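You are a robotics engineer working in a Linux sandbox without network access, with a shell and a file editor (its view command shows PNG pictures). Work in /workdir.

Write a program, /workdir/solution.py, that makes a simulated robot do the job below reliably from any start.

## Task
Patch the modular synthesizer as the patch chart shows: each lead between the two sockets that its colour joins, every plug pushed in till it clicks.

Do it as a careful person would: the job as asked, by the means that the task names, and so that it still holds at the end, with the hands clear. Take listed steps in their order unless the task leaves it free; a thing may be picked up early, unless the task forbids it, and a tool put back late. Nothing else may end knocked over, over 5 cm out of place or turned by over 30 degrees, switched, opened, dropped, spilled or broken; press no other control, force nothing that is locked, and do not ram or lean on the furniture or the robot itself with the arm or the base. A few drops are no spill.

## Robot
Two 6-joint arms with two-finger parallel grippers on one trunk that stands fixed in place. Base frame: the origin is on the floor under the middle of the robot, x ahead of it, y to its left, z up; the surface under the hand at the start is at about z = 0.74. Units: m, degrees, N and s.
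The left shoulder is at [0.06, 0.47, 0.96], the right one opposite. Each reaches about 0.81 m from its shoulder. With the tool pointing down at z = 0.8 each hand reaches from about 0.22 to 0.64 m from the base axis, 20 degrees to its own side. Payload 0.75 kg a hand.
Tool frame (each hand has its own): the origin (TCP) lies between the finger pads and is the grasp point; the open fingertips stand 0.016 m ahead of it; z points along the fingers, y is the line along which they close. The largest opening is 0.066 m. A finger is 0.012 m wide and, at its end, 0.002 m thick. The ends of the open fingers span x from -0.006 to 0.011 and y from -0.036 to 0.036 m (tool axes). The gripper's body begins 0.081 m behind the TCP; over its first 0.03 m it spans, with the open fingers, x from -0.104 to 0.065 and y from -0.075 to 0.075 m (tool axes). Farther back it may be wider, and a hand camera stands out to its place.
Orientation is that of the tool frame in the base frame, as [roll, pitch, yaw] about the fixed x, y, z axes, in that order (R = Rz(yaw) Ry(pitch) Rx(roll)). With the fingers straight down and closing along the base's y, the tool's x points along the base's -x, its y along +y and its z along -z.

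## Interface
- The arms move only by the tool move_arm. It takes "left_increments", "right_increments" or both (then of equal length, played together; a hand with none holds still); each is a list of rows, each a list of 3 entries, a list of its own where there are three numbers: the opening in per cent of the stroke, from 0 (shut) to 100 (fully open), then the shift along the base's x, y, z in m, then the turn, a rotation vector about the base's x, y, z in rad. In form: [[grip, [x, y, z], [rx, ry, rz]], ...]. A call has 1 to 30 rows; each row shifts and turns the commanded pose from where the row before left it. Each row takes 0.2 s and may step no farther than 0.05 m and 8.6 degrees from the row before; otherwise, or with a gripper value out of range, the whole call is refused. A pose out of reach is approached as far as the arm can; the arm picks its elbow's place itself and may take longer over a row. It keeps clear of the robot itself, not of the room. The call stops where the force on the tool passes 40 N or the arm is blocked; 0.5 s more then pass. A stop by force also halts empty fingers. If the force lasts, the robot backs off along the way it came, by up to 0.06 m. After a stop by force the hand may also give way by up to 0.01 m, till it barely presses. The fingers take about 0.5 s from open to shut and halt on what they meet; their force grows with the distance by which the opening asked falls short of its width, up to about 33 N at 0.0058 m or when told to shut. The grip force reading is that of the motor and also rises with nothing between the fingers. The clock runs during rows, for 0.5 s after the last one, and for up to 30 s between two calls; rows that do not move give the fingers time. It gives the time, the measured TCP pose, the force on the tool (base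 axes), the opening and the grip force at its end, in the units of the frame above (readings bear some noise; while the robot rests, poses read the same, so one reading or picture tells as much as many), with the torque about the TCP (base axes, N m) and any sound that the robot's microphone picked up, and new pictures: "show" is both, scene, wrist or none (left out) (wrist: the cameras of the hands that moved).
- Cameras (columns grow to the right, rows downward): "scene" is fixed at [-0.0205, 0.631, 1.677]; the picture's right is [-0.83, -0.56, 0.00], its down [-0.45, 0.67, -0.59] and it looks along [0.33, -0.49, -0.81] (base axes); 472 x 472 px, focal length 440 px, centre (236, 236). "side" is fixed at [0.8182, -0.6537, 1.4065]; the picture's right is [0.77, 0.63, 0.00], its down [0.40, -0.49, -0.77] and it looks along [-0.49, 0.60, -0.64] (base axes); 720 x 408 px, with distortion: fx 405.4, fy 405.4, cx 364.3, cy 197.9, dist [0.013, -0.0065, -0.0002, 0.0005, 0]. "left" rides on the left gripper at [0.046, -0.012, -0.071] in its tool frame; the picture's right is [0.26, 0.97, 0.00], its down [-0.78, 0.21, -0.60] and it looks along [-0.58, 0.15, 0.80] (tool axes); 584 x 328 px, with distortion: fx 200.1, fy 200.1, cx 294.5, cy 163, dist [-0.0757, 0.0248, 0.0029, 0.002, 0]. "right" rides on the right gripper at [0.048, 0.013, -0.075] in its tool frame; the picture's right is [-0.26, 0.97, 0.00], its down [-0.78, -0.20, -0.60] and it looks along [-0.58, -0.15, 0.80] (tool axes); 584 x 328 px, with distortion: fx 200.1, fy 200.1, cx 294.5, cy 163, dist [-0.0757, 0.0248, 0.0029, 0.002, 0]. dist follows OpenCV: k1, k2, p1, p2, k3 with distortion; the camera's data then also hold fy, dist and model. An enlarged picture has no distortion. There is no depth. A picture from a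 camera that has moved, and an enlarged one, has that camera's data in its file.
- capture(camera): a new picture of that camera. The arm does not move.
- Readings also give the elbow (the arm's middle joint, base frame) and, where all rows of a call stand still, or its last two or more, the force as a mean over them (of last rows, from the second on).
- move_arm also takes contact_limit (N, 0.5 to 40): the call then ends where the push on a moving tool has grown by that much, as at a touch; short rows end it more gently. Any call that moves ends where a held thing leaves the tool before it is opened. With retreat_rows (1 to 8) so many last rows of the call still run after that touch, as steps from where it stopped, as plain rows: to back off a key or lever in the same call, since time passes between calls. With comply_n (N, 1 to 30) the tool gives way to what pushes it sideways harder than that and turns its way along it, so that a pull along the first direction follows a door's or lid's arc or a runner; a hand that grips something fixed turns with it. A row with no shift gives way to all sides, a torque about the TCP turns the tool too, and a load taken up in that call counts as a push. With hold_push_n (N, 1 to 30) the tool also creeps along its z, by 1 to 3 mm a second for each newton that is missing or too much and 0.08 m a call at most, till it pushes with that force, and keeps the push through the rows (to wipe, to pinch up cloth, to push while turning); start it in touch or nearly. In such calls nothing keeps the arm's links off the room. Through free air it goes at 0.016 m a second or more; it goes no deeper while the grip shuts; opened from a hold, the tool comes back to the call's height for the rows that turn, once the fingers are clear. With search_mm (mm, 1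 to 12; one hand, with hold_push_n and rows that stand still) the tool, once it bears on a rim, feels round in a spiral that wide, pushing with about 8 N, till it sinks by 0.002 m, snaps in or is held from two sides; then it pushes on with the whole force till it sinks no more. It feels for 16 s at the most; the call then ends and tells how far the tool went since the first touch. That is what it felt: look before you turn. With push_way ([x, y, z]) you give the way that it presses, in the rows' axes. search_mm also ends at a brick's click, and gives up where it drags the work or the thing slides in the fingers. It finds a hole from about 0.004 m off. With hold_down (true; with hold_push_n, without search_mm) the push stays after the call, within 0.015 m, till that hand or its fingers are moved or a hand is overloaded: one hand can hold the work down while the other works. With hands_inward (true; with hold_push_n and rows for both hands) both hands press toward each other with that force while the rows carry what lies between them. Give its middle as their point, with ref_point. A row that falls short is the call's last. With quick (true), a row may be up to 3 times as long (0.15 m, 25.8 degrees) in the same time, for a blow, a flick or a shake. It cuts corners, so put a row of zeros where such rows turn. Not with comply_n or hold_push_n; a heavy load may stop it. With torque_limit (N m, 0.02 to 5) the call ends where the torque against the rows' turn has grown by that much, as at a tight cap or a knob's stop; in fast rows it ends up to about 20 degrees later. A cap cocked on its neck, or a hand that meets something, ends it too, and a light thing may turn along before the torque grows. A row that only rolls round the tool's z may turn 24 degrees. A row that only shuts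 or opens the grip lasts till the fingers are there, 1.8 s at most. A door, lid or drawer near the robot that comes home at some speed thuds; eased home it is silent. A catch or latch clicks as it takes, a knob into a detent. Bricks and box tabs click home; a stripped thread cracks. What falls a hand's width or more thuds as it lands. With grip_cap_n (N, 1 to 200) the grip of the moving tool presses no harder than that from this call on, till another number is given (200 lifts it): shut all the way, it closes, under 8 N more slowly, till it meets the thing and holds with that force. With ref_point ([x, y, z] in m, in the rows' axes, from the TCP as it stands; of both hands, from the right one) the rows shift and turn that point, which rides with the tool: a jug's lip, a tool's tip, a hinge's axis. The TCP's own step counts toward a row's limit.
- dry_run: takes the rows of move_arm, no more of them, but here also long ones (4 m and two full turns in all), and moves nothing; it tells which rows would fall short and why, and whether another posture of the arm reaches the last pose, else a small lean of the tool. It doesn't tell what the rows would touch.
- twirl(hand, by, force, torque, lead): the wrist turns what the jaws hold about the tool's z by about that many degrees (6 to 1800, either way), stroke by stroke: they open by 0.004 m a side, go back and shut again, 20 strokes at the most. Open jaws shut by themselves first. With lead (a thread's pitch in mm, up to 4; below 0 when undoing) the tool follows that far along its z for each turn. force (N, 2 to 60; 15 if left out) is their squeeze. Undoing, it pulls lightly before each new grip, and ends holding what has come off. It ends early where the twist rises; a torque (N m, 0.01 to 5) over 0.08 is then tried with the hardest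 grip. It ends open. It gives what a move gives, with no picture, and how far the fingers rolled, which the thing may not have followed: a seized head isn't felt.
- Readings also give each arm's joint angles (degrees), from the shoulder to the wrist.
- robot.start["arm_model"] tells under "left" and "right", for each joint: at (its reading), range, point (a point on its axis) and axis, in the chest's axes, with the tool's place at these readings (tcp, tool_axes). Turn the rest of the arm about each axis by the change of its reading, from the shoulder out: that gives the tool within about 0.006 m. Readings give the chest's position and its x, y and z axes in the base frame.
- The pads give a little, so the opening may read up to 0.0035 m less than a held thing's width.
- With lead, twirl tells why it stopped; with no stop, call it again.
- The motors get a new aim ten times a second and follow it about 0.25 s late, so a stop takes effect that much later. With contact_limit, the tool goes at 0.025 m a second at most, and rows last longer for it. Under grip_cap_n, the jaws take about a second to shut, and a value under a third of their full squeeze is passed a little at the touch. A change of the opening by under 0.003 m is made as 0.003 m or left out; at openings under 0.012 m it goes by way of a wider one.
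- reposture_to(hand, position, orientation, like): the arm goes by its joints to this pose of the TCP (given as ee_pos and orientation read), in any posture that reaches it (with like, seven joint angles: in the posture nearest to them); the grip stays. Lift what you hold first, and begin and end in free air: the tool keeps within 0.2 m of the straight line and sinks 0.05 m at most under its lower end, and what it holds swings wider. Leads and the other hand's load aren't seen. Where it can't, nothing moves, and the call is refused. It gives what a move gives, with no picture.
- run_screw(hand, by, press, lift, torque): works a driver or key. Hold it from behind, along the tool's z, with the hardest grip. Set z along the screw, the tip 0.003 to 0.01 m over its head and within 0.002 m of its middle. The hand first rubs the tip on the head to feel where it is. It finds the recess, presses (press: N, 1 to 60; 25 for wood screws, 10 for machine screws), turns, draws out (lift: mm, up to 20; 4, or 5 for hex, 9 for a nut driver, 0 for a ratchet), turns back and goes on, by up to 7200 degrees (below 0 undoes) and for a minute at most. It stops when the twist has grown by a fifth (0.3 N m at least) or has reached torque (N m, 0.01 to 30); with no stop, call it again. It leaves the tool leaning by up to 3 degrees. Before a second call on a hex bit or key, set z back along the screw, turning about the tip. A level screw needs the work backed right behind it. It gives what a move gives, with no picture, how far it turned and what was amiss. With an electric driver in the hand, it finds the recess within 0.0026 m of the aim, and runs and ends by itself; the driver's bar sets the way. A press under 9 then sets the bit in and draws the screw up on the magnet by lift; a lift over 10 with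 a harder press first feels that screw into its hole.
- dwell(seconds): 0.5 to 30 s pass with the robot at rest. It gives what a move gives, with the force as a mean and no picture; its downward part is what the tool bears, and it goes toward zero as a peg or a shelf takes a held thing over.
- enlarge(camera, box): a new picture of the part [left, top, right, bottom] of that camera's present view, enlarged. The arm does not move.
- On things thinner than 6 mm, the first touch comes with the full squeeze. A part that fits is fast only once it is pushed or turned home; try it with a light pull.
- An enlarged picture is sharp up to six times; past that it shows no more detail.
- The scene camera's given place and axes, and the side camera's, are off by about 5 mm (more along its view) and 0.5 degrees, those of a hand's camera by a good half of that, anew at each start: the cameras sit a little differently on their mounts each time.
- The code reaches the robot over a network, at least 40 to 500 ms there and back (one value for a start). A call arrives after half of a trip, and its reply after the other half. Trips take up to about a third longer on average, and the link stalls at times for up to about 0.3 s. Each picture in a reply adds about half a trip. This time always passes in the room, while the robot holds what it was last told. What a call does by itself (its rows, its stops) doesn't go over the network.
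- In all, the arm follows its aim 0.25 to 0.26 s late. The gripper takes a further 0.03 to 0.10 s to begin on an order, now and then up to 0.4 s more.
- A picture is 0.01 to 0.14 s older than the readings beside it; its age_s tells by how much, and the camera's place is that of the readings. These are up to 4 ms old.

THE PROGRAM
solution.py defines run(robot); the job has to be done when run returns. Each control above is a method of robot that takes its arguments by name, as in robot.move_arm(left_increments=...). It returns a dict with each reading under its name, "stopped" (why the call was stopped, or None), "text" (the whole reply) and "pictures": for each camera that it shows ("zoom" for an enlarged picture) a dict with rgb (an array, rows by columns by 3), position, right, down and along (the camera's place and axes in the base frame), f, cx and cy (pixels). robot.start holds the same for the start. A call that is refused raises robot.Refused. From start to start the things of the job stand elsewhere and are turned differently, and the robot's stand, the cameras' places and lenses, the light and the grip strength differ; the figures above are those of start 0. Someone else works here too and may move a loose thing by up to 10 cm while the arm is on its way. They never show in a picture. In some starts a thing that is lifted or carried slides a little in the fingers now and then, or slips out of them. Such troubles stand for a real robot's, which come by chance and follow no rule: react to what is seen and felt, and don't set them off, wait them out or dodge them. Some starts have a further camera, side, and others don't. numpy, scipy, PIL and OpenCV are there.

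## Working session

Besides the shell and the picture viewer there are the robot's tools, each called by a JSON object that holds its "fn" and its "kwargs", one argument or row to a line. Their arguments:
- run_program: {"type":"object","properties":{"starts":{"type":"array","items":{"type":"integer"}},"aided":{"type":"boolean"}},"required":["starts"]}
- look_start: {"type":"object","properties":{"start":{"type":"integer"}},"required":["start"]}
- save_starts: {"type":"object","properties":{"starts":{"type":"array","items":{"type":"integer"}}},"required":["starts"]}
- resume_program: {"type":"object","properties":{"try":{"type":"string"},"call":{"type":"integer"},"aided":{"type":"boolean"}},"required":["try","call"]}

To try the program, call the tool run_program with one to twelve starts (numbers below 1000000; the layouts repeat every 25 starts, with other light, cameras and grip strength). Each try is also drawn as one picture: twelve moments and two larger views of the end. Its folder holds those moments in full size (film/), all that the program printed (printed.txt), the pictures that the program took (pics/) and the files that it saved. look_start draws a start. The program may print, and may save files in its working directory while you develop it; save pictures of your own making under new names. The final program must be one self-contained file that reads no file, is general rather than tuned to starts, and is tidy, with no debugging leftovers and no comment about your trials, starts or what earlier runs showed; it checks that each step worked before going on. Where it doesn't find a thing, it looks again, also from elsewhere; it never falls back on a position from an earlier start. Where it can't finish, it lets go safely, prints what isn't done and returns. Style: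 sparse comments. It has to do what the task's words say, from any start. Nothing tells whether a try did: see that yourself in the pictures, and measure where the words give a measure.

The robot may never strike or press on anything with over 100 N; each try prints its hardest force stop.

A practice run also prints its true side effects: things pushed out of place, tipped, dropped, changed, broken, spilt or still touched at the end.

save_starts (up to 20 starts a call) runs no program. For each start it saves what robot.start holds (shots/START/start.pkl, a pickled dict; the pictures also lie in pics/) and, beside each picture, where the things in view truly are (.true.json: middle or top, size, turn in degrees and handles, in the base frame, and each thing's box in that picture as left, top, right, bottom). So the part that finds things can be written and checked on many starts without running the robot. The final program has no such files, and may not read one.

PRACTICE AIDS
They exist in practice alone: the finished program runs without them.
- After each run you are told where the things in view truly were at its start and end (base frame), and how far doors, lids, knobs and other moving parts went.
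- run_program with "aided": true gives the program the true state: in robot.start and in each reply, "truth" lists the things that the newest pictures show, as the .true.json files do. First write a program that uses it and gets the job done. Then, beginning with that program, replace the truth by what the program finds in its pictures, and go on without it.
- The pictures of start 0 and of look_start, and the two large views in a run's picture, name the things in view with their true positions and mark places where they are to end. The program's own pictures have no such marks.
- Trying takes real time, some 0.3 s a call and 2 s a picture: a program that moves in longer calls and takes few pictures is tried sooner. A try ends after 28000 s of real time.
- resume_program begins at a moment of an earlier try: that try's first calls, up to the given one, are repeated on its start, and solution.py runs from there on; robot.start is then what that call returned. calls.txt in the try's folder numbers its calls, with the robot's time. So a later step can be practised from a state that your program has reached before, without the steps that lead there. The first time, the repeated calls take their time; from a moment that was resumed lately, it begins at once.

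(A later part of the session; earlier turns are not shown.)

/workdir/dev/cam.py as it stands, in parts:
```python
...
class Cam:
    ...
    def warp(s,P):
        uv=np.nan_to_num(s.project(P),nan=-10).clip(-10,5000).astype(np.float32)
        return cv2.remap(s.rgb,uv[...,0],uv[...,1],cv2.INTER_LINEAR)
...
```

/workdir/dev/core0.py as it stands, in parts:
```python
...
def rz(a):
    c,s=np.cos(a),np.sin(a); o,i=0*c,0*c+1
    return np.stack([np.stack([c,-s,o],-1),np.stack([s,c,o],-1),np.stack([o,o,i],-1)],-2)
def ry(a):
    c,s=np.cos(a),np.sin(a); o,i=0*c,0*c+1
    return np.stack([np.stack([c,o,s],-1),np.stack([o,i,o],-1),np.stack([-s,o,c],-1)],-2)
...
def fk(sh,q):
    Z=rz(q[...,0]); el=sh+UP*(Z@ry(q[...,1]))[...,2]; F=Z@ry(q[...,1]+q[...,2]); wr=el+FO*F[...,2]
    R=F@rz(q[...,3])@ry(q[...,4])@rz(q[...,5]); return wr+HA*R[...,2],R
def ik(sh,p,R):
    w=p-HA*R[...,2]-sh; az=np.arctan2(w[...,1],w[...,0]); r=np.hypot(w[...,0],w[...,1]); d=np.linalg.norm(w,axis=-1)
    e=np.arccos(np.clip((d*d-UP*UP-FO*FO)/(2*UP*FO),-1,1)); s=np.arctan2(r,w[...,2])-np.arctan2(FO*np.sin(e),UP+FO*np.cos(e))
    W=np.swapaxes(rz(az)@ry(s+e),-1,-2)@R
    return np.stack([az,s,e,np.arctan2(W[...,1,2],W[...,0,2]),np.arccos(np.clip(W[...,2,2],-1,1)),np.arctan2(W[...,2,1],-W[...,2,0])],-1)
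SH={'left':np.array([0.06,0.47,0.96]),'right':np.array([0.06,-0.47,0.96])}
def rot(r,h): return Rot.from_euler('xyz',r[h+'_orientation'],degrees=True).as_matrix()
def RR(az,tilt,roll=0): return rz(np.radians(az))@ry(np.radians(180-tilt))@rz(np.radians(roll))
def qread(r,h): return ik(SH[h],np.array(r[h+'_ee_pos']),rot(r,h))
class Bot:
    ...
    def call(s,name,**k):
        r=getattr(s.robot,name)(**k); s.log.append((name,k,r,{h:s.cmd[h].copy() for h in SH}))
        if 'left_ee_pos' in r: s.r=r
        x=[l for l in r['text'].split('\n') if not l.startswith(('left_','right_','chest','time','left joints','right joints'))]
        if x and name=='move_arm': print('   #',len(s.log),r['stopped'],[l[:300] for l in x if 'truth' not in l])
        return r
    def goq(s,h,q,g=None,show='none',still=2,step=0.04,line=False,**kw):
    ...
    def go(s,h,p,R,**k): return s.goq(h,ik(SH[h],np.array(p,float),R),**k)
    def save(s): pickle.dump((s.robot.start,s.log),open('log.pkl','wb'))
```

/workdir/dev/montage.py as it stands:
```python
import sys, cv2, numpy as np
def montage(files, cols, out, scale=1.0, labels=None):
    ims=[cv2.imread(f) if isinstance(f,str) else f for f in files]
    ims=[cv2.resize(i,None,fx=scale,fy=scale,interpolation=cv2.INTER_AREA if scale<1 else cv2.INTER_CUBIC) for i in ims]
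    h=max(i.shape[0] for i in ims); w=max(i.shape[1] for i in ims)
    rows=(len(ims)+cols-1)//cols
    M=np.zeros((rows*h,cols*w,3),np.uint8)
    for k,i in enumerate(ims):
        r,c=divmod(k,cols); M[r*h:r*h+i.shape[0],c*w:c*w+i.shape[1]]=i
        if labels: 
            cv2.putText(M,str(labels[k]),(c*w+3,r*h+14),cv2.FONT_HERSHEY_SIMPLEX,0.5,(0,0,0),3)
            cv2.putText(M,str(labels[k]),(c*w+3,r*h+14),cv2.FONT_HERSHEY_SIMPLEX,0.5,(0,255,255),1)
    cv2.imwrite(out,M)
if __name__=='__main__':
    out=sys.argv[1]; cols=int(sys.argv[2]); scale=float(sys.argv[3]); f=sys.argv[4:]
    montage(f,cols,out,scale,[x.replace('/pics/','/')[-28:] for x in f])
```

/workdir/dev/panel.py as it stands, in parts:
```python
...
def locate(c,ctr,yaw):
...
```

{"fn": "run_program", "kwargs": {
  "starts": [2,11],
  "aided": true
}}

```text
start 2: the program ran to its end; ended at 221 s after 94 calls; force stops 0; side effects: none; picture: runs/004_start2/film.png
truly, at the start (base frame, m): red synthesizer lead middle [0.323, -0.287, 0.743]; red synthesizer plug middle [0.465, -0.238, 0.747], turned 103.0 degrees; red synthesizer plug middle [0.468, -0.28, 0.747], turned 96.0 degrees; yellow synthesizer lead middle [0.462, 0.332, 0.743]; yellow synthesizer plug middle [0.608, 0.359, 0.747], turned 92.0 degrees; yellow synthesizer plug middle [0.609, 0.315, 0.747], turned 92.0 degrees; blue synthesizer lead middle [0.34, -0.343, 0.744]; blue synthesizer plug middle [0.487, -0.391, 0.747], turned 62.0 degrees; blue synthesizer plug middle [0.455, -0.426, 0.747], turned 71.0 degrees; green synthesizer lead middle [0.342, 0.565, 0.743]; green synthesizer plug middle [0.476, 0.501, 0.747], turned 56.0 degrees; green synthesizer plug middle [0.452, 0.464, 0.747],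 turned 56.0 degrees; orange synthesizer lead middle [0.466, 0.244, 0.743]; orange synthesizer plug middle [0.612, 0.266, 0.747], turned 90.0 degrees; orange synthesizer plug middle [0.613, 0.222, 0.747], turned 90.0 degrees; modular synthesizer middle [0.459, -0.001, 0.771], turned -85.0 degrees
truly, at the end (base frame, m): red synthesizer lead middle [0.323, -0.287, 0.743]; red synthesizer plug middle [0.465, -0.238, 0.747], turned 103.0 degrees; red synthesizer plug middle [0.468, -0.28, 0.747], turned 96.0 degrees; yellow synthesizer lead middle [0.462, 0.332, 0.743]; yellow synthesizer plug middle [0.608, 0.359, 0.747], turned 92.0 degrees; yellow synthesizer plug middle [0.609, 0.315, 0.747], turned 92.0 degrees; blue synthesizer lead middle [0.34, -0.343, 0.744]; blue synthesizer plug middle [0.487, -0.391, 0.747], turned 62.0 degrees; blue synthesizer plug middle [0.455, -0.426, 0.747], turned 71.0 degrees; green synthesizer lead middle [0.342, 0.565, 0.743]; green synthesizer plug middle [0.476, 0.501, 0.747], turned 56.0 degrees; green synthesizer plug middle [0.452, 0.464, 0.747], turned 56.0 degrees; orange synthesizer lead middle [0.466, 0.244, 0.743]; orange synthesizer plug middle [0.612, 0.266, 0.747], turned 90.0 degrees; orange synthesizer plug middle [0.613, 0.222, 0.747], turned 90.0 degrees
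truly, parts that move: modular keys knob turns from -135 (shut) to 135 (open) degrees: -0 at the start, -0 to -0 on the way, -0 at the end; modular oscillator knob turns from -135 (shut) to 135 (open) degrees: -0 at the start, -0 to -0 on the way, -0 at the end; modular amplifier knob turns from -135 (shut) to 135 (open) degrees: -0 at the start, -0 to -0 on the way, -0 at the end; modular filter knob turns from -135 (shut) to 135 (open) degrees: -0 at the start, -0 to -0 on the way, -0 at the end; modular envelope knob turns from -135 (shut) to 135 (open) degrees: -0 at the start, -0 to -0 on the way, -0 at the end
62  0.234  1.545  3.231] [0.2, 0.1, -1.7]
[ 1.5 -1.5  1.5  1.5  1.5  1.5] [ 2.151 -0.833  2.321 -0.045  1.563  3.18 ] [-2.5, 2.8, -1.1]
[ 1.25 -1.25  1.25  1.25  1.25  1.25] [ 1.697 -0.92   2.103  0.127  1.475  2.814] [-3.1, 4.2, -0.4]
[ 1. -1.  1.  1.  1.  1.] [ 1.628 -0.863  2.013 -0.316  0.915  2.906] [-3.0, 4.2, 1.3]
[ 0.75 -0.75  0.75  0.75  0.75  0.75] [ 1.295 -0.876  1.882 -0.484  0.769  2.476] [-3.5, 5.1, 0.4]
[ 0.5 -0.5  0.5  0.5  0.5  0.5] [ 1.009 -0.592  1.513 -0.686  0.561  1.94 ] [-5.7, 6.6, -0.2]
[ 0.25 -0.25  0.25  0.25  0.25  0.25] [ 0.874 -0.288  1.082 -1.069  0.585  2.125] [-4.4, 6.1, 1.6]
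[0. 0. 0. 0. 0. 0.] [ 0.586 -0.049  0.822 -1.247  0.103  1.751] [-3.5, 3.8, 1.1]
[-0.25  0.25 -0.25 -0.25 -0.25 -0.25] [ 0.323  0.043  0.874 -1.354 -0.343  1.609] [-4.1, 5.0, 1.1]
[-0.5  0.5 -0.5 -0.5 -0.5 -0.5] [ 0.016  0.445  0.513 -1.591 -0.806  0.668] [-3.8, 3.9, 0.5]
[-0.75  0.75 -0.75 -0.75 -0.75 -0.75] [-0.299  0.728  0.278 -1.727 -1.167  0.426] [-3.8, 3.1, 1.3]
[-1.  1. -1. -1. -1. -1.] [-0.578  1.134 -0.221 -1.827 -1.083  0.266] [-5.1, 6.1, -0.2]
[-1.25  1.25 -1.25 -1.25 -1.25 -1.25] [-0.717  1.387 -0.376 -2.627 -1.341  0.018] [-6.0, 6.0, 1.2]
[-1.5  1.5 -1.5 -1.5 -1.5 -1.5] [-1.016  1.605 -0.648 -2.924 -1.803  0.113] [-2.3, 3.0, 0.2]
[-1.75  1.75 -1.75 -1.75 -1.75 -1.75] [-1.258  1.674 -0.648 -3.01  -2.306 -0.343] [-1.6, 1.7, 1.6]
[-2.  2. -2. -2. -2. -2.] [-1.496  1.912 -0.744 -3.157 -2.366 -0.43 ] [-3.7, 4.9, 0.7]
[-1.75  1.75 -1.75 -1.75 -1.75 -1.75] [-1.496  1.92  -0.737 -3.158 -2.381 -0.429] [-0.8, -0.7, -0.2]
[-1.5  1.5 -1.5 -1.5 -1.5 -1.5] [-1.46   1.869 -0.579 -2.821 -1.948 -0.273] [-0.5, -1.1, 0.9]
[-1.25  1.25 -1.25 -1.25 -1.25 -1.25] [-1.166  1.896 -0.663 -2.492 -1.748  0.137] [1.8, -2.7, -0.4]
[-1.  1. -1. -1. -1. -1.] [-0.865  1.9   -0.447 -2.608 -1.668  0.307] [3.9, -5.2, -0.7]
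[-0.75  0.75 -0.75 -0.75 -0.75 -0.75] [-0.626  1.891 -0.434 -2.337 -1.148  0.447] [2.0, -3.2, -1.4]
[-0.5  0.5 -0.5 -0.5 -0.5 -0.5] [-0.402  1.826 -0.337 -2.135 -0.665  0.55 ] [3.4, -5.5, -1.2]
[-0.25  0.25 -0.25 -0.25 -0.25 -0.25] [-0.148  1.685  0.022 -1.769 -0.665  0.561] [6.2, -7.7, -1.4]
[ 0.  0.  0.  0.  0. -0.] [ 0.139  1.589  0.136 -1.82  -0.463  1.55 ] [5.2, -5.9, -3.7]
[ 0.25 -0.25  0.25  0.25  0.25  0.25] [ 0.412  1.069  0.643 -1.547 -0.243  1.567] [6.4, -7.6, -1.3]
[ 0.5 -0.5  0.5  0.5  0.5  0.5] [ 0.66   0.895  0.794 -1.081  0.29   1.765] [3.6, -3.5, -2.2]
[ 0.677  0.845  0.819 -1.094  0.314  1.79 ]
[ 0.669  0.812  0.793 -0.925  0.376  1.65 ]

start 11: the program ran to its end; ended at 208 s after 94 calls; force stops 0; side effects: none; picture: runs/004_start11/film.png
truly, at the start (base frame, m): red synthesizer lead middle [0.395, -0.345, 0.743]; red synthesizer plug middle [0.508, -0.253, 0.747], turned 118.0 degrees; red synthesizer plug middle [0.534, -0.288, 0.747], turned 123.0 degrees; yellow synthesizer lead middle [0.268, 0.423, 0.743]; yellow synthesizer plug middle [0.401, 0.358, 0.747], turned 55.0 degrees; yellow synthesizer plug middle [0.376, 0.321, 0.747], turned 55.0 degrees; blue synthesizer lead middle [0.359, -0.357, 0.745]; blue synthesizer plug middle [0.505, -0.388, 0.748], turned 70.0 degrees; blue synthesizer plug middle [0.484, -0.437, 0.747], turned 68.0 degrees; green synthesizer lead middle [0.419, 0.493, 0.743]; green synthesizer plug middle [0.558, 0.44, 0.747], turned 61.0 degrees; green synthesizer plug middle [0.537, 0.402, 0.747], turned 61.0 degrees; orange synthesizer lead middle [0.34, 0.28, 0.743]; orange synthesizer plug middle [0.488, 0.29, 0.747], turned 85.0 degrees; orange synthesizer plug middle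 [0.485, 0.246, 0.747], turned 85.0 degrees; modular synthesizer middle [0.449, 0.014, 0.771], turned -85.0 degrees
truly, at the end (base frame, m): red synthesizer lead middle [0.395, -0.345, 0.743]; red synthesizer plug middle [0.508, -0.253, 0.747], turned 118.0 degrees; red synthesizer plug middle [0.534, -0.288, 0.747], turned 123.0 degrees; yellow synthesizer lead middle [0.268, 0.423, 0.743]; yellow synthesizer plug middle [0.401, 0.358, 0.747], turned 55.0 degrees; yellow synthesizer plug middle [0.376, 0.321, 0.747], turned 55.0 degrees; blue synthesizer lead middle [0.359, -0.357, 0.745]; blue synthesizer plug middle [0.505, -0.388, 0.748], turned 70.0 degrees; blue synthesizer plug middle [0.484, -0.437, 0.747], turned 68.0 degrees; green synthesizer lead middle [0.419, 0.493, 0.743]; green synthesizer plug middle [0.558, 0.44, 0.747], turned 61.0 degrees; green synthesizer plug middle [0.537, 0.402, 0.747], turned 61.0 degrees; orange synthesizer lead middle [0.34, 0.28, 0.743]; orange synthesizer plug middle [0.488, 0.29, 0.747], turned 85.0 degrees; orange synthesizer plug middle [0.485, 0.246, 0.747], turned 85.0 degrees
truly, parts that move: modular keys knob turns from -135 (shut) to 135 (open) degrees: -0 at the start, -0 to -0 on the way, -0 at the end; modular oscillator knob turns from -135 (shut) to 135 (open) degrees: -0 at the start, -0 to -0 on the way, -0 at the end; modular filter knob turns from -135 (shut) to 135 (open) degrees: -0 at the start, -0 to -0 on the way, -0 at the end; modular amplifier knob turns from -135 (shut) to 135 (open) degrees: -0 at the start, -0 to -0 on the way, -0 at the end; modular envelope knob turns from -135 (shut) to 135 (open) degrees: -0 at the start, -0 to -0 on the way, -0 at the end
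1.367  3.059  0.785  1.147  2.761] [0.9, -0.5, -1.4]
[ 1.5 -1.5  1.5  1.5  1.5  1.5] [ 2.019 -1.379  2.941  0.791  1.176  2.74 ] [-3.2, 3.0, -1.8]
[ 1.25 -1.25  1.25  1.25  1.25  1.25] [ 1.825 -1.41   2.766  0.496  0.794  2.699] [-1.6, 2.6, 0.1]
[ 1. -1.  1.  1.  1.  1.] [ 1.731 -1.358  2.593 -0.516  0.342  2.543] [-3.4, 3.1, 0.6]
[ 0.75 -0.75  0.75  0.75  0.75  0.75] [ 1.348 -1.263  2.258 -0.197  0.185  2.117] [-4.1, 5.0, 0.3]
[ 0.5 -0.5  0.5  0.5  0.5  0.5] [ 1.016 -0.927  1.733 -0.016  0.382  1.594] [-5.2, 5.9, 0.5]
[ 0.25 -0.25  0.25  0.25  0.25  0.25] [ 0.831 -0.765  1.733 -0.548 -0.08   1.687] [-4.5, 4.5, 1.1]
[0. 0. 0. 0. 0. 0.] [ 0.652 -0.429  1.467 -1.009 -0.353  1.645] [-5.0, 6.2, 0.1]
[-0.25  0.25 -0.25 -0.25 -0.25 -0.25] [ 0.25  -0.269  1.312 -1.274 -0.562  1.427] [-3.8, 5.0, 0.5]
[-0.5  0.5 -0.5 -0.5 -0.5 -0.5] [ 0.172 -0.081  1.112 -1.735 -0.76   1.395] [-4.6, 5.9, 0.1]
[-0.75  0.75 -0.75 -0.75 -0.75 -0.75] [-0.319  0.163  0.881 -1.275 -1.278  0.424] [-3.6, 4.0, -0.4]
[-1.  1. -1. -1. -1. -1.] [-0.385  0.424  0.676 -2.016 -1.459  0.554] [-4.7, 6.0, 1.7]
[-1.25  1.25 -1.25 -1.25 -1.25 -1.25] [-0.633  0.685  0.384 -2.411 -1.552  0.414] [-5.3, 6.2, 0.2]
[-1.5  1.5 -1.5 -1.5 -1.5 -1.5] [-0.919  0.827  0.157 -2.572 -1.793  0.056] [-5.1, 6.0, 0.1]
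[-1.75  1.75 -1.75 -1.75 -1.75 -1.75] [-1.104  1.114 -0.041 -2.923 -2.207  0.038] [-4.1, 5.1, 1.3]
[-2.  2. -2. -2. -2. -2.] [-1.528  1.375 -0.105 -2.968 -2.629 -0.358] [-5.1, 5.4, 1.4]
[-1.75  1.75 -1.75 -1.75 -1.75 -1.75] [-1.52   1.42  -0.228 -2.883 -2.543 -0.339] [-1.5, 2.3, 0.9]
[-1.5  1.5 -1.5 -1.5 -1.5 -1.5] [-1.499  1.421 -0.212 -2.734 -2.446 -0.282] [1.0, -2.3, 0.3]
[-1.25  1.25 -1.25 -1.25 -1.25 -1.25] [-1.165  1.387  0.191 -2.632 -2.493 -0.006] [2.8, -5.6, -1.1]
[-1.  1. -1. -1. -1. -1.] [-1.037  1.394  0.225 -1.8   -1.881  0.156] [4.4, -4.5, -2.0]
[-0.75  0.75 -0.75 -0.75 -0.75 -0.75] [-0.732  1.376  0.471 -1.925 -1.708  0.341] [3.3, -3.1, -2.6]
[-0.5  0.5 -0.5 -0.5 -0.5 -0.5] [-0.571  1.36   0.359 -1.543 -1.264  0.327] [4.8, -5.8, -2.8]
[-0.25  0.25 -0.25 -0.25 -0.25 -0.25] [-0.344  1.089  0.744 -1.301 -1.267  0.409] [5.5, -6.3, -2.4]
[0. 0. 0. 0. 0. 0.] [-0.183  1.006  0.777 -0.67  -0.497  0.456] [3.6, -5.1, -1.7]
[ 0.25 -0.25  0.25  0.25  0.25  0.25] [ 0.143  0.66   0.916 -0.69  -0.088  0.847] [4.6, -5.8, -3.0]
[ 0.5 -0.5  0.5  0.5  0.5  0.5] [ 0.448  0.127  1.503 -0.492 -0.24   1.215] [4.7, -6.2, -1.8]
[ 0.495  0.119  1.459 -0.619 -0.09   1.449]
[ 0.448  0.087  1.493 -0.322 -0.088  1.077]
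```

```bash
cd /workdir; ls -l --time-style=full-iso runs/*/solution.py runs/*/printed.txt
```

```text
-rw-r--r-- 1 agent agent 8238 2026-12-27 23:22:29.251183808 +0000 runs/003_start1/printed.txt
-rw-r--r-- 1 agent agent 2522 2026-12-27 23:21:19.926089773 +0000 runs/003_start1/solution.py
-rw-r--r-- 1 agent agent 3311 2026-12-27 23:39:28.474476883 +0000 runs/004_start11/printed.txt
-rw-r--r-- 1 agent agent 4424 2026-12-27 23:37:07.994984344 +0000 runs/004_start11/solution.py
-rw-r--r-- 1 agent agent 3321 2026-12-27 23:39:26.789047088 +0000 runs/004_start2/printed.txt
-rw-r--r-- 1 agent agent 4424 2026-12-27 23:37:08.448770949 +0000 runs/004_start2/solution.py
```

```bash
cd /workdir; cat > dev/e4.py <<'EOF'
import sys; sys.path.insert(0,'/workdir/dev')
from panel import *; from core0 import *
for run in sys.argv[1:]:
    s,L=pickle.load(open(f'/workdir/runs/{run}/log.pkl','rb'))
    t=[t for t in s['truth'] if t['name']=='modular synthesizer'][0]; yaw=np.radians(t['yaw']+90)
    out=[]; prev={h:qread(s,h) for h in SH}
    for n,k,r,cmd in L:
        for h in SH:
            if h in r['pictures']:
                c=Cam(r['pictures'][h]); o=locate(c,t['centre'],yaw)
                if o is not None and o[1].sum()>=6 and o[3]<0.2:
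                    c2,ok,uv,e=o
                    out.append(dict(h=h,q=qread(r,h),cmd=cmd[h],prev=prev[h],c=c,c2=c2,ok=ok,uv=uv,e=e,F=np.r_[r[h+'_force'],r[h+'_torque']]))
            if h+'_increments' in k: prev[h]=qread(r,h)
    for o in out: o['c'].rgb=None; o['c2'].rgb=None
    pickle.dump((t,out),open(f'/workdir/dev/cal_{run}.pkl','wb')); print(run,len(out),np.mean([o['e'] for o in out]))
EOF
python3 dev/e4.py 004_start2 004_start11
cat > dev/e5.py <<'EOF'
import sys; sys.path.insert(0,'/workdir/dev')
from panel import *; from core0 import *
np.set_printoptions(precision=2,suppress=True,linewidth=200)
def feats(q):
    a1=q[1]; a2=q[1]+q[2]; R=rz(q[0])@ry(a2); R4=R@rz(q[3]); tz=(R4@ry(q[4]))[:,2]
    g=np.array([0,0,-1.]); Y=rz(q[0])[:,1]
    t5=np.cross(tz,g)@R4[:,1]; t4=np.cross(tz,g)@R[:,2]; th=np.cross(tz,g)@Y
    return np.sin(a1),np.sin(a2),th,t4,t5
for run in sys.argv[1:]:
  t,out=pickle.load(open(f'/workdir/dev/cal_{run}.pkl','rb'))
  for h in SH:
    D=[o for o in out if o['h']==h]
    M=[]
    for o in D:
        p,R=fk(SH[h],o['q']); M.append(np.r_[R.T@(o['c'].p-p),Rot.from_matrix(R.T@o['c'].R).as_rotvec()])
    M=np.array(M); m=M.mean(0); print(run,h,len(D),'mount',m[:3]*1000,M.std(0)*1000)
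    def dq(x,o,mode):
        q=o['q']; d=x[:6].copy(); f=feats(q)
        if 'g' in mode: d+=[0,x[12]*(f[0]*1.6+f[1]+0.2*f[2]),x[13]*(f[1]+0.2*f[2]),x[14]*f[3],x[15]*f[4],0]
        if 'b' in mode: d+=x[16:22]*np.sign(o['q']-o['prev'])
        if 's' in mode: d+=x[22:28]*np.sign([0,f[0]*1.6+f[1],f[1],f[3],f[4],0])
        return d
    for mode in['','g','gb','gs','gbs']:
        def res(x):
            E=[]
            for o in D:
                p,R=fk(SH[h],o['q']+dq(x,o,mode)); cp=p+R@(m[:3]+x[6:9]); cR=R@Rot.from_rotvec(x[9:12]).as_matrix()@Rot.from_rotvec(m[3:]).as_matrix()
                E.append(np.r_[(cp-o['c2'].p-x[28:31])*1000,np.degrees(Rot.from_matrix(cR@o['c2'].R.T).as_rotvec())*4])
            return np.r_[np.ravel(E),x[:6]/0.05,x[6:9]/0.004,x[9:12]/0.006,x[12:28]/0.03,x[28:31]/0.001]
        r=least_squares(res,np.zeros(31)); E=r.fun[:6*len(D)].reshape(-1,6)
        print('  ',mode,'rms',np.sqrt((E**2).mean(0))/[1,1,1,4,4,4],'off',np.degrees(r.x[:6]),'mnt',r.x[6:9]*1000,np.degrees(r.x[9:12]),'g',np.degrees(r.x[12:16]),'b',np.degrees(r.x[16:22]) if 'b' in mode else '',np.degrees(r.x[22:28]) if 's' in mode else '',r.x[28:]*1000)
EOF
python3 dev/e5.py 004_start2 004_start11
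```

```text
004_start2 34 0.035589724460546104
004_start11 35 0.04593083583369069
004_start2 left 9 mount [ 48.17 -12.53 -73.54] [0.59 0.9  0.38 0.77 0.53 0.35]
    rms [9.74 3.94 2.23 0.5  0.47 0.41] off [ 3.3  -2.14  2.15 -5.9   0.04 -0.71] mnt [ 3.71 -2.64  5.05] [-0.06  0.13  0.  ] g [-0. -0. -0.  0.] b   [-4.92  3.32 -2.64]
   g rms [9.2  3.65 1.64 0.64 0.38 0.39] off [ 3.27 -2.75  8.6  -5.6   0.09 -0.54] mnt [ 3.84 -3.02  4.83] [-0.02  0.1   0.  ] g [ 0.35 -6.27 -1.84 -0.67] b   [-5.16  3.25 -2.57]
   gb rms [8.8  3.37 1.79 0.53 0.43 0.39] off [ 3.32 -2.75  6.44 -5.56  0.06 -0.27] mnt [ 3.37 -3.32  5.05] [ 0.02 -0.03  0.01] g [ 0.45 -4.28 -2.38 -1.07] b [-0.36  0.09  0.15 -0.32 -0.58 -0.07]  [-4.05  3.41 -3.17]
   gs rms [9.09 3.71 1.67 0.63 0.36 0.37] off [ 3.29 -2.08  6.63 -5.65  0.14 -0.46] mnt [ 3.82 -3.3   5.04] [0.08 0.1  0.01] g [ 0.39 -6.59 -1.46  0.41] b  [ 0.   -0.75  2.39 -0.17 -0.48  0.  ] [-5.22  3.17 -3.06]
   gbs rms [8.68 3.52 1.79 0.54 0.41 0.37] off [ 3.3  -2.01  5.28 -5.57  0.08 -0.2 ] mnt [ 3.45 -3.47  4.9 ] [ 0.08 -0.03  0.01] g [ 0.43 -4.91 -2.56 -0.19] b [-0.38  0.07  0.07 -0.28 -0.54 -0.14] [ 0.   -0.72  1.9   0.09 -0.37 -0.  ] [-4.17  3.49 -3.34]
004_start2 right 25 mount [ 48.25  12.78 -74.59] [0.34 0.33 0.26 0.72 0.53 0.61]
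    rms [0.56 0.43 0.88 0.13 0.14 0.11] off [ 0.85  0.44 -0.4  -3.35  0.74  0.17] mnt [ 0.52  2.86 -5.43] [ 0.   -0.28 -0.01] g [-0. -0.  0. -0.] b   [-0.4  -3.3  -0.68]
   g rms [0.54 0.43 0.86 0.13 0.14 0.1 ] off [ 0.86  0.53 -0.53 -3.34  0.72  0.18] mnt [ 0.55  2.84 -5.33] [-0.   -0.26 -0.01] g [-0.04  0.09  0.04  0.23] b   [-0.31 -3.16 -0.8 ]
   gb rms [0.55 0.45 0.82 0.12 0.13 0.11] off [ 0.87  0.51 -0.54 -3.3   0.72  0.17] mnt [ 0.57  2.81 -5.42] [ 0.01 -0.26 -0.01] g [-0.03  0.11  0.15  0.2 ] b [-0.   -0.02 -0.03  0.07 -0.04  0.02]  [-0.31 -3.17 -0.73]
   gs rms [0.54 0.43 0.86 0.13 0.14 0.1 ] off [ 0.86  0.4  -0.38 -3.34  0.73  0.19] mnt [ 0.57  2.85 -5.34] [-0.   -0.25 -0.01] g [-0.04  0.07 -0.03  0.14] b  [-0.    0.14 -0.14  0.04  0.03  0.  ] [-0.3  -3.15 -0.79]
   gbs rms [0.54 0.44 0.83 0.12 0.13 0.11] off [ 0.87  0.38 -0.42 -3.3   0.72  0.18] mnt [ 0.59  2.82 -5.41] [ 0.01 -0.25 -0.01] g [-0.03  0.14  0.13  0.08] b [-0.   -0.02 -0.02  0.07 -0.04  0.02] [ 0.    0.14 -0.15  0.02  0.04 -0.  ] [-0.3  -3.15 -0.74]
004_start11 left 9 mount [ 48.31 -12.63 -74.57] [0.91 0.67 0.41 0.75 0.69 0.5 ]
    rms [2.06 0.67 1.45 0.31 0.48 0.17] off [-2.4   0.5  -0.48  6.48 -1.51  0.59] mnt [2.44 4.51 1.4 ] [-0.18 -0.16 -0.02] g [-0.  0.  0.  0.] b   [2.1  0.92 0.61]
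   g rms [2.15 0.76 1.2  0.26 0.46 0.17] off [-2.46  0.42 -2.77  6.57 -1.55  0.53] mnt [1.97 4.7  1.52] [-0.22 -0.25 -0.02] g [ 0.04  2.3  -0.34  0.27] b   [1.97 0.8  0.62]
   gb rms [2.05 0.82 1.26 0.22 0.46 0.17] off [-2.55  0.28 -2.7   6.58 -1.59  0.34] mnt [2.05 4.59 1.47] [-0.24 -0.21 -0.03] g [ 0.1   2.25 -0.33  0.35] b [-0.04 -0.09  0.02  0.04  0.11  0.12]  [1.78 0.66 0.64]
   gs rms [2.21 0.81 1.2  0.24 0.43 0.16] off [-2.47  0.35 -2.12  6.57 -1.6   0.54] mnt [2.02 4.8  1.35] [-0.25 -0.23 -0.03] g [ 0.02  2.41 -0.01 -0.06] b  [ 0.    0.13 -0.76 -0.15  0.15 -0.  ] [1.92 0.79 0.67]
   gbs rms [2.11 0.88 1.28 0.19 0.43 0.14] off [-2.7   0.31 -1.84  6.52 -1.75  0.35] mnt [2.19 4.69 1.06] [-0.29 -0.17 -0.03] g [ 0.05  2.07  0.15 -0.05] b [-0.15 -0.09  0.02  0.09  0.17  0.13] [ 0.    0.11 -0.66 -0.22  0.22  0.  ] [1.59 0.49 0.61]
004_start11 right 26 mount [ 48.17  12.78 -74.42] [0.21 0.3  0.15 0.8  0.88 0.57]
    rms [0.74 0.51 1.03 0.19 0.23 0.12] off [-0.72  0.3  -0.02  0.86  0.34  3.75] mnt [-1.11 -0.41 -3.43] [-0.38 -0.06  0.05] g [ 0.  0. -0. -0.] b   [ 0.4  -1.99 -1.05]
   g rms [0.71 0.5  1.1  0.18 0.15 0.12] off [-0.68  0.46 -0.38  0.67  0.35  3.85] mnt [-1.08 -0.4  -3.58] [-0.39 -0.08  0.06] g [-0.05  0.25 -0.4   0.15] b   [ 0.61 -1.62 -0.74]
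   gb rms [0.72 0.44 1.01 0.17 0.14 0.13] off [-0.65  0.64 -0.17  0.67  0.36  3.87] mnt [-1.15 -0.41 -3.54] [-0.39 -0.07  0.06] g [-0.16  0.01 -0.31  0.21] b [ 0.    0.08  0.01  0.06 -0.04  0.02]  [ 0.59 -1.44 -0.66]
   gs rms [0.71 0.52 1.08 0.16 0.15 0.12] off [-0.67  0.34 -0.25  0.66  0.36  3.86] mnt [-1.07 -0.38 -3.58] [-0.4  -0.07  0.06] g [-0.05  0.2  -0.61  0.07] b  [-0.    0.12 -0.09  0.13  0.03 -0.  ] [ 0.64 -1.58 -0.74]
   gbs rms [0.73 0.45 1.01 0.16 0.15 0.13] off [-0.65  0.47 -0.11  0.66  0.36  3.88] mnt [-1.15 -0.4  -3.51] [-0.4  -0.07  0.06] g [-0.16 -0.03 -0.48  0.2 ] b [ 0.    0.08  0.01  0.05 -0.04  0.02] [ 0.    0.17 -0.04  0.09  0.    0.  ] [ 0.6  -1.41 -0.68]
```

```bash
cd /workdir
cat > dev/e6.py <<'EOF'
import sys; sys.path.insert(0,'/workdir/dev')
from cam import *; from core0 import *; from montage import montage
ims=[]
for s,mnt,mr in((2,[48.25+0.52,12.78+2.86,-74.59-5.43],[0,-0.28,0]),(11,[48.17-1.11,12.78-0.41,-74.42-3.43],[-0.38,-0.06,0.05])):
    st=pickle.load(open(f'/workdir/shots/{s}/start.pkl','rb')); h='right'
    c=Cam(st['pictures'][h]); R=rot(st,h); c.R=Rot.from_rotvec(np.radians(mr)).as_matrix()@R.T@c.R; c.p=np.array(mnt)/1000
    for y in(-0.033,0.033):
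        Z,X=np.meshgrid(np.arange(-0.05,0.03,0.0001),np.arange(-0.025,0.025,0.0001))
        im=c.warp(np.stack([X,np.full_like(X,y),Z],-1)); im=(255*(im/255.)**0.45).astype(np.uint8)[...,::-1].copy()
        for z in np.arange(-0.05,0.03,0.01): cv2.line(im,(int((z+0.05)/0.0001),0),(int((z+0.05)/0.0001),999),(0,255,0) if abs(z)<1e-6 else (120,120,0),1)
        for x in np.arange(-0.02,0.04,0.01): cv2.line(im,(0,int((x+0.025)/0.0001)),(999,int((x+0.025)/0.0001)),(0,255,0) if abs(x)<1e-6 else (120,120,0),1)
        ims.append(im)
montage(ims,2,'/workdir/view/m3.png')
EOF
python3 dev/e6.py
```

```text
(no output)
```

View /workdir/view/m3.png

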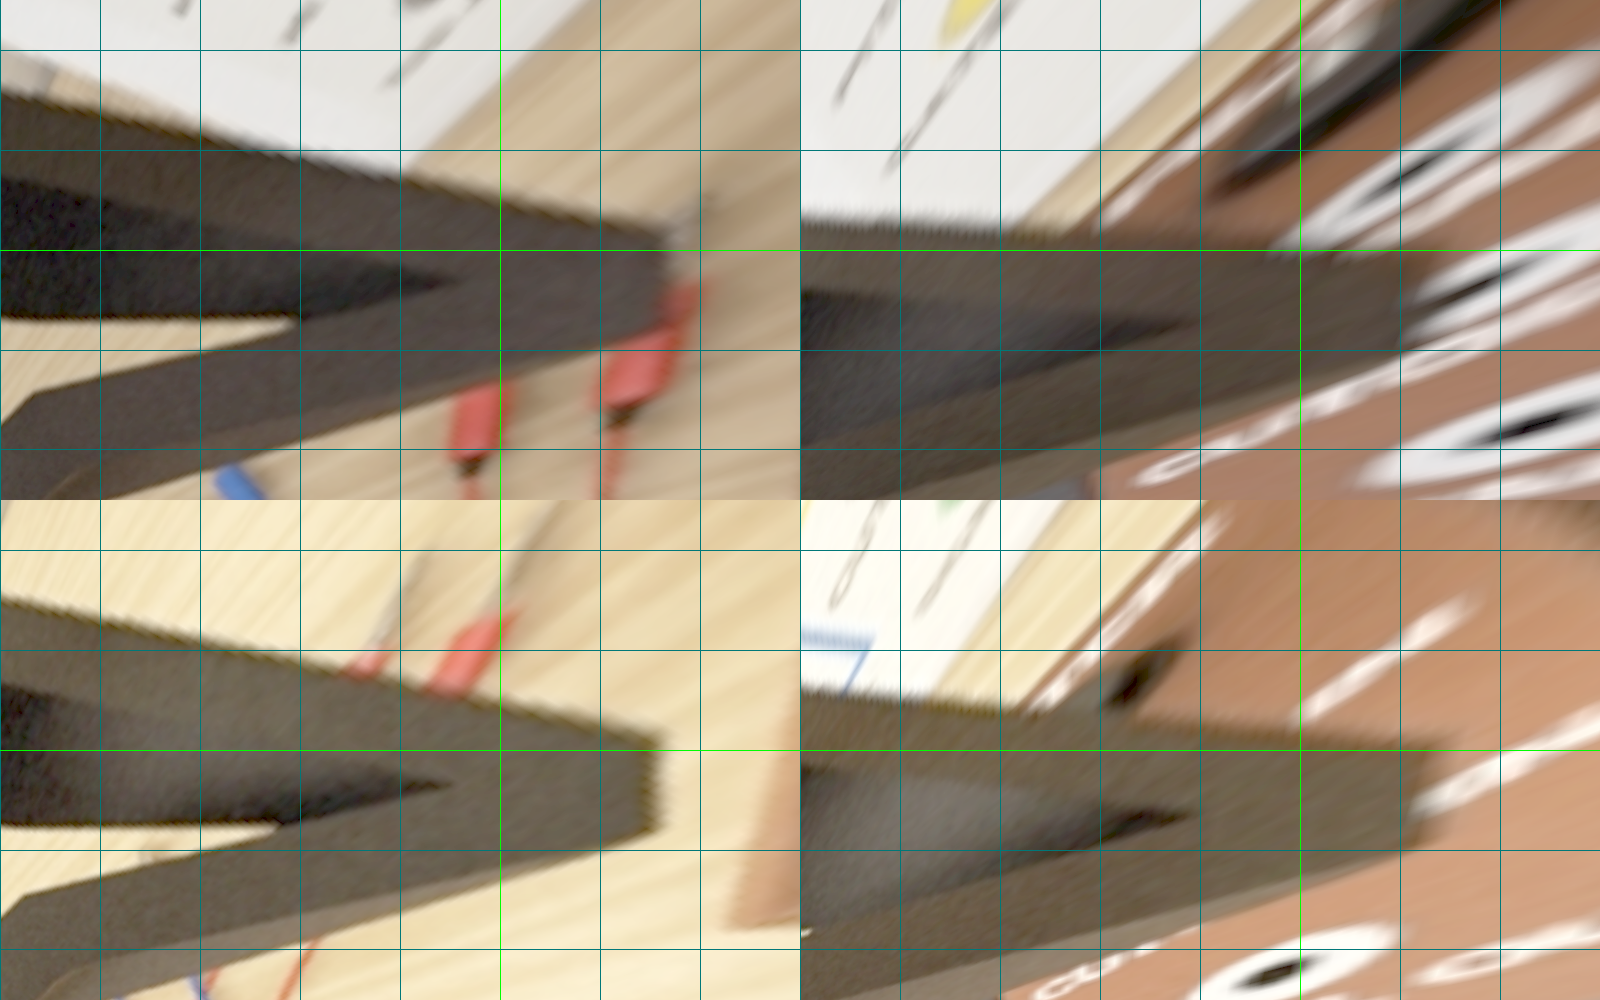

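```bash
cd /workdir; cat > dev/x3.py <<'EOF'
def box(pic,P,half):
    q=np.array([pic['right'],pic['down'],pic['along']])@(np.array(P)-pic['position']); u=pic['cx']+pic['f']*q[0]/q[2]; v=pic['cy']+pic['f']*q[1]/q[2]; r=pic['f']*half/q[2]
    H,W=pic['rgb'].shape[:2]
    return [int(max(0,u-r)),int(max(0,v-r)),int(min(W,u+r)),int(min(H,v+r))]
def run(robot):
    B=Bot(robot); h='right'; off=np.radians([-0.68,0.46,-0.38,0.67,0.35,3.85]); sc=robot.start['pictures']['scene']
    def got(p,R,**k):
        q=ik(SH[h],np.array(p),R)-off; r=B.goq(h,q,**k); return r
    B.go('left',[0.3,0.5,1.0],RR(0,0),g=0)
    B.go(h,[0.5,-0.55,0.9],RR(0,0))
    B.go(h,[0.55,-0.6,0.85],RR(-10,-10))
    for g in(100,75,50,25,0): B.goq(h,B.cmd[h],g=g,show='wrist',still=4)
    B.goq(h,B.cmd[h],g=100,still=4); B.call('enlarge',camera=h,box=[190,90,400,180])
    c=np.array([0.5,-0.35,0.95]); v=c-sc['position']; v/=np.linalg.norm(v); z=np.array([0,0,-1.]); z-=v*(z@v); z/=np.linalg.norm(z)
    for roll in(0,90):
        for sg in(1,-1):
            R=np.stack([np.cross(sg*v,z),sg*v,z],1)@rz(np.radians(roll)); q=ik(SH[h],c,R); print(np.degrees(q))
            if abs(q[5])<1.9: got(c,R); B.call('enlarge',camera='scene',box=box(sc,c-0.1*z,0.17)); break
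    got([0.45,-0.3,0.9],RR(0,0))
    pl=[t for t in robot.start['truth'] if t['name']=='red synthesizer plug'][0]; P=np.array(pl['centre']); yaw=pl['yaw']-90
    for R,d in((RR(yaw,-25),0.06),(RR(yaw-90,-25),0.05),(RR(yaw,0),0.05)):
        r=got(P+[0,0,d]-R@[-0.02,0,0.0]*1.0,R,show='wrist'); B.call('enlarge',camera=h,box=box(r['pictures'][h],P,0.045))
    got([0.4,-0.3,0.95],RR(0,0)); B.save()
EOF
cat dev/core0.py dev/x3.py > solution.py
```

```text
(no output)
```

{"fn": "run_program", "kwargs": {
  "starts": [11],
  "aided": true
}}

```text
start 11: the program ran to its end; ended at 43 s after 22 calls; force stops 0; side effects: none; picture: runs/005_start11/film.png
truly, at the start (base frame, m): red synthesizer lead middle [0.395, -0.345, 0.743]; red synthesizer plug middle [0.508, -0.253, 0.747], turned 118.0 degrees; red synthesizer plug middle [0.534, -0.288, 0.747], turned 123.0 degrees; yellow synthesizer lead middle [0.268, 0.423, 0.743]; yellow synthesizer plug middle [0.401, 0.358, 0.747], turned 55.0 degrees; yellow synthesizer plug middle [0.376, 0.321, 0.747], turned 55.0 degrees; blue synthesizer lead middle [0.359, -0.357, 0.745]; blue synthesizer plug middle [0.505, -0.388, 0.748], turned 70.0 degrees; blue synthesizer plug middle [0.484, -0.437, 0.747], turned 68.0 degrees; green synthesizer lead middle [0.419, 0.493, 0.743]; green synthesizer plug middle [0.558, 0.44, 0.747], turned 61.0 degrees; green synthesizer plug middle [0.537, 0.402, 0.747], turned 61.0 degrees; orange synthesizer lead middle [0.34, 0.28, 0.743]; orange synthesizer plug middle [0.488, 0.29, 0.747], turned 85.0 degrees; orange synthesizer plug middle [0.485, 0.246, 0.747], turned 85.0 degrees; modular synthesizer middle [0.449, 0.014, 0.771], turned -85.0 degrees
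truly, at the end (base frame, m): red synthesizer lead middle [0.395, -0.345, 0.743]; red synthesizer plug middle [0.508, -0.253, 0.747], turned 118.0 degrees; red synthesizer plug middle [0.534, -0.288, 0.747], turned 123.0 degrees; yellow synthesizer lead middle [0.268, 0.423, 0.743]; yellow synthesizer plug middle [0.401, 0.358, 0.747], turned 55.0 degrees; yellow synthesizer plug middle [0.376, 0.321, 0.747], turned 55.0 degrees; blue synthesizer lead middle [0.359, -0.357, 0.745]; blue synthesizer plug middle [0.505, -0.388, 0.748], turned 70.0 degrees; blue synthesizer plug middle [0.484, -0.437, 0.747], turned 68.0 degrees; green synthesizer lead middle [0.419, 0.493, 0.743]; green synthesizer plug middle [0.558, 0.44, 0.747], turned 61.0 degrees; green synthesizer plug middle [0.537, 0.402, 0.747], turned 61.0 degrees; orange synthesizer lead middle [0.34, 0.28, 0.743]; orange synthesizer plug middle [0.488, 0.29, 0.747], turned 85.0 degrees; orange synthesizer plug middle [0.485, 0.246, 0.747], turned 85.0 degrees; modular amplifier knob middle [0.524, -0.111, 0.807], turned to -0.0 degrees (shut -135.0, open 135.0)
truly, parts that move: modular amplifier knob turns from -135 (shut) to 135 (open) degrees: -0 at the start, -0 to -0 on the way, -0 at the end
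[ 38.437  48.546  72.584 -64.995  97.911  35.914]
[ 38.437  48.546  72.584 -64.995  97.911 125.914]
[ 38.437  48.546  72.584 -64.995  97.911 -54.086]
```

```bash
cd /workdir; python3 dev/montage.py view/m3.png 3 1.08 runs/005_start11/pics/*_zoom.png
```

```text
(no output)
```

View /workdir/view/m3.png

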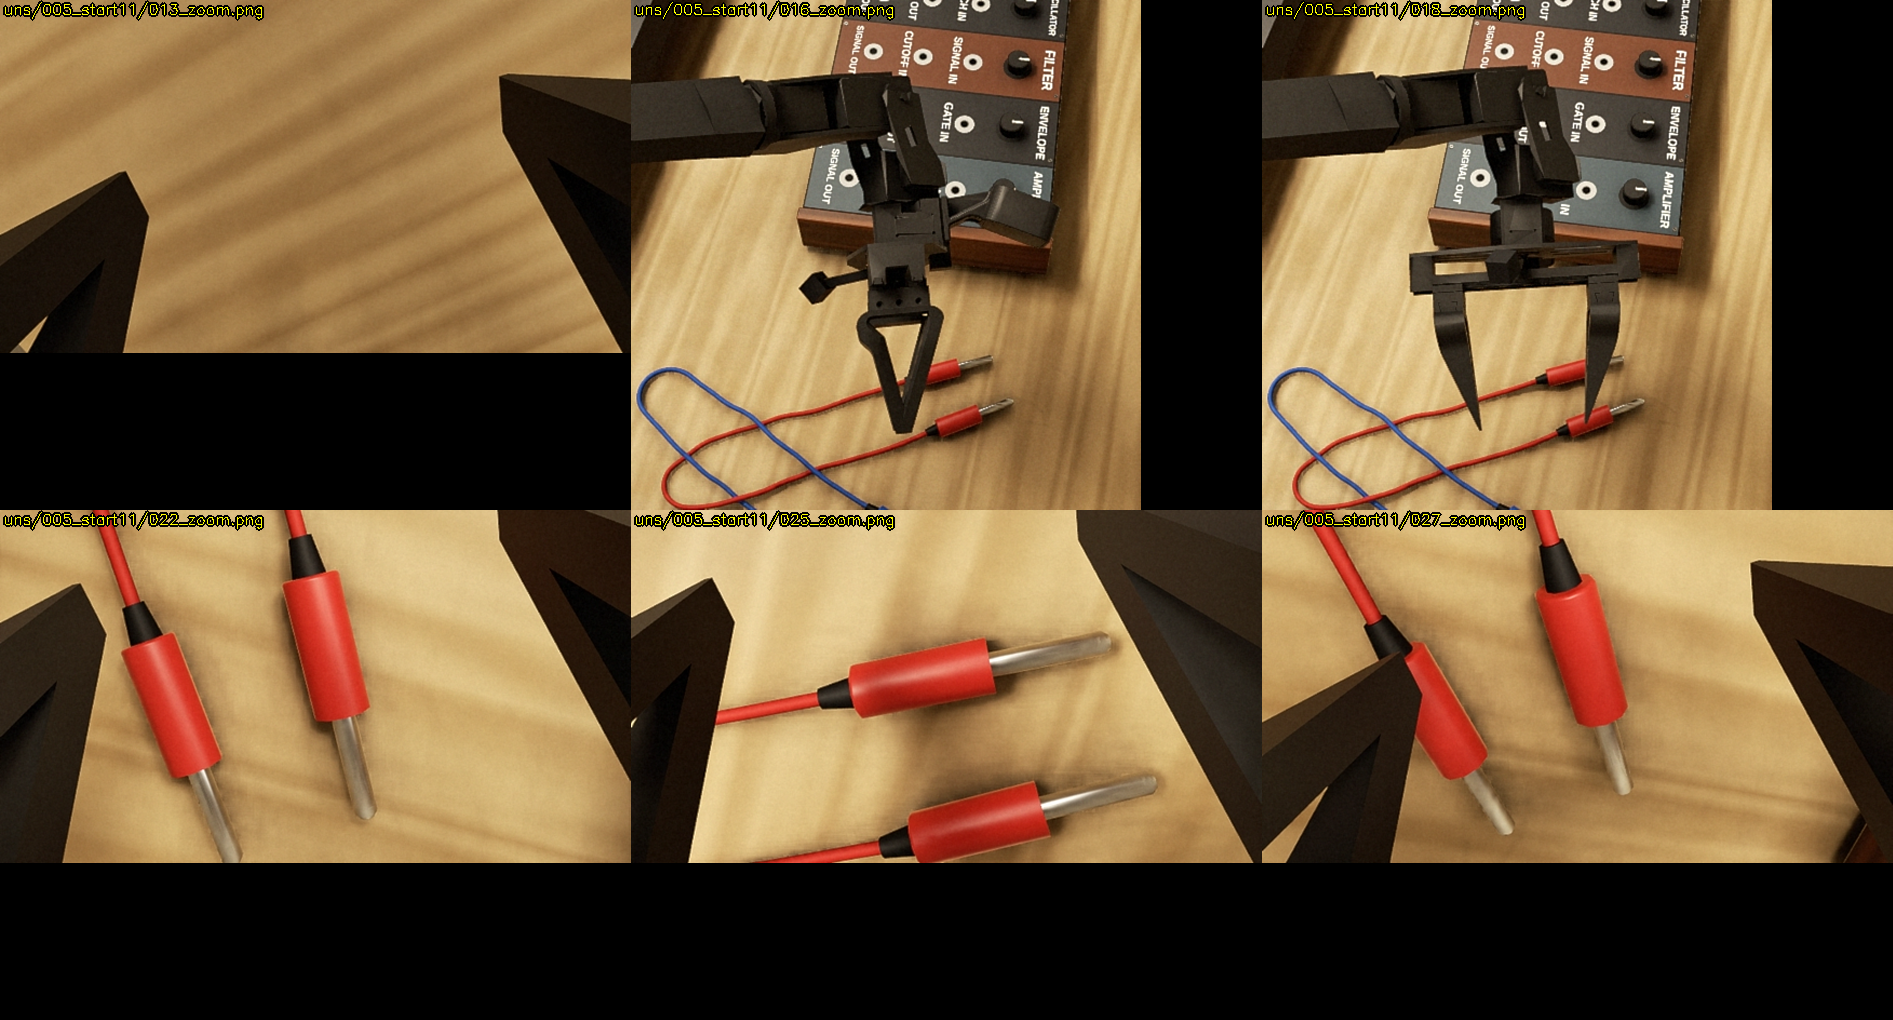

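```bash
cd /workdir; cat > dev/e7.py <<'EOF'
import sys; sys.path.insert(0,'/workdir/dev')
from cam import *; from core0 import *; from montage import montage
s,L=pickle.load(open('/workdir/runs/005_start11/log.pkl','rb')); h='right'
off=np.radians([-0.72,0.3,-0.02,0.86,0.34,3.75]); mnt=np.array([48.17-1.11,12.78-0.41,-74.42-3.43])/1000; mr=Rot.from_rotvec(np.radians([-0.38,-0.06,0.05])).as_matrix()
def grid(im,x0,y0,res,step):
    im=(255*(im/255.)**0.55).astype(np.uint8)[...,::-1].copy()
    for k in range(-30,30):
        cv2.line(im,(int((k*step-x0)/res),0),(int((k*step-x0)/res),1999),(0,255,0) if k==0 else (160,160,0),1)
        cv2.line(im,(0,int((k*step-y0)/res)),(1999,int((k*step-y0)/res)),(0,255,0) if k==0 else (160,160,0),1)
    return im
ims=[];ims2=[]; last=s; nz=0
for n,k,r,cmd in L:
    if 'left_ee_pos' in r: last=r
    if n!='enlarge': continue
    nz+=1; p,R=fk(SH[h],qread(last,h)+off); c=Cam(r['pictures']['zoom'])
    if k['camera']=='scene':
        A,Z=np.meshgrid(np.arange(-0.14,0.14,0.0004),np.arange(-0.26,0.04,0.0004))
        ax=0 if nz==2 else 1
        ims.append(grid(c.warp(p+A[...,None]*R[:,ax]+Z[...,None]*R[:,2]),-0.14,-0.26,0.0004,0.02))
    elif nz>3:
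        c.R=R@mr@rot(last,h).T@c.R; c.p=p+R@mnt
        t=[t for t in s['truth'] if t['name']=='red synthesizer plug'][0]; a=np.radians(t['yaw']-90); d=np.array([np.cos(a),np.sin(a),0]); P=np.array(t['centre']); P[2]=0.7475
        v=P-c.p; e=np.cross(d,v); e/=np.linalg.norm(e)
        A,Bb=np.meshgrid(np.arange(-0.05,0.05,0.0001),np.arange(-0.0125,0.0125,0.0001))
        ims2.append(grid(c.warp(P+A[...,None]*d+Bb[...,None]*e),-0.05,-0.0125,0.0001,0.005))
montage(ims,2,'/workdir/view/m3.png'); montage(ims2,1,'/workdir/view/m4.png')
EOF
python3 dev/e7.py
```

```text
(no output)
```

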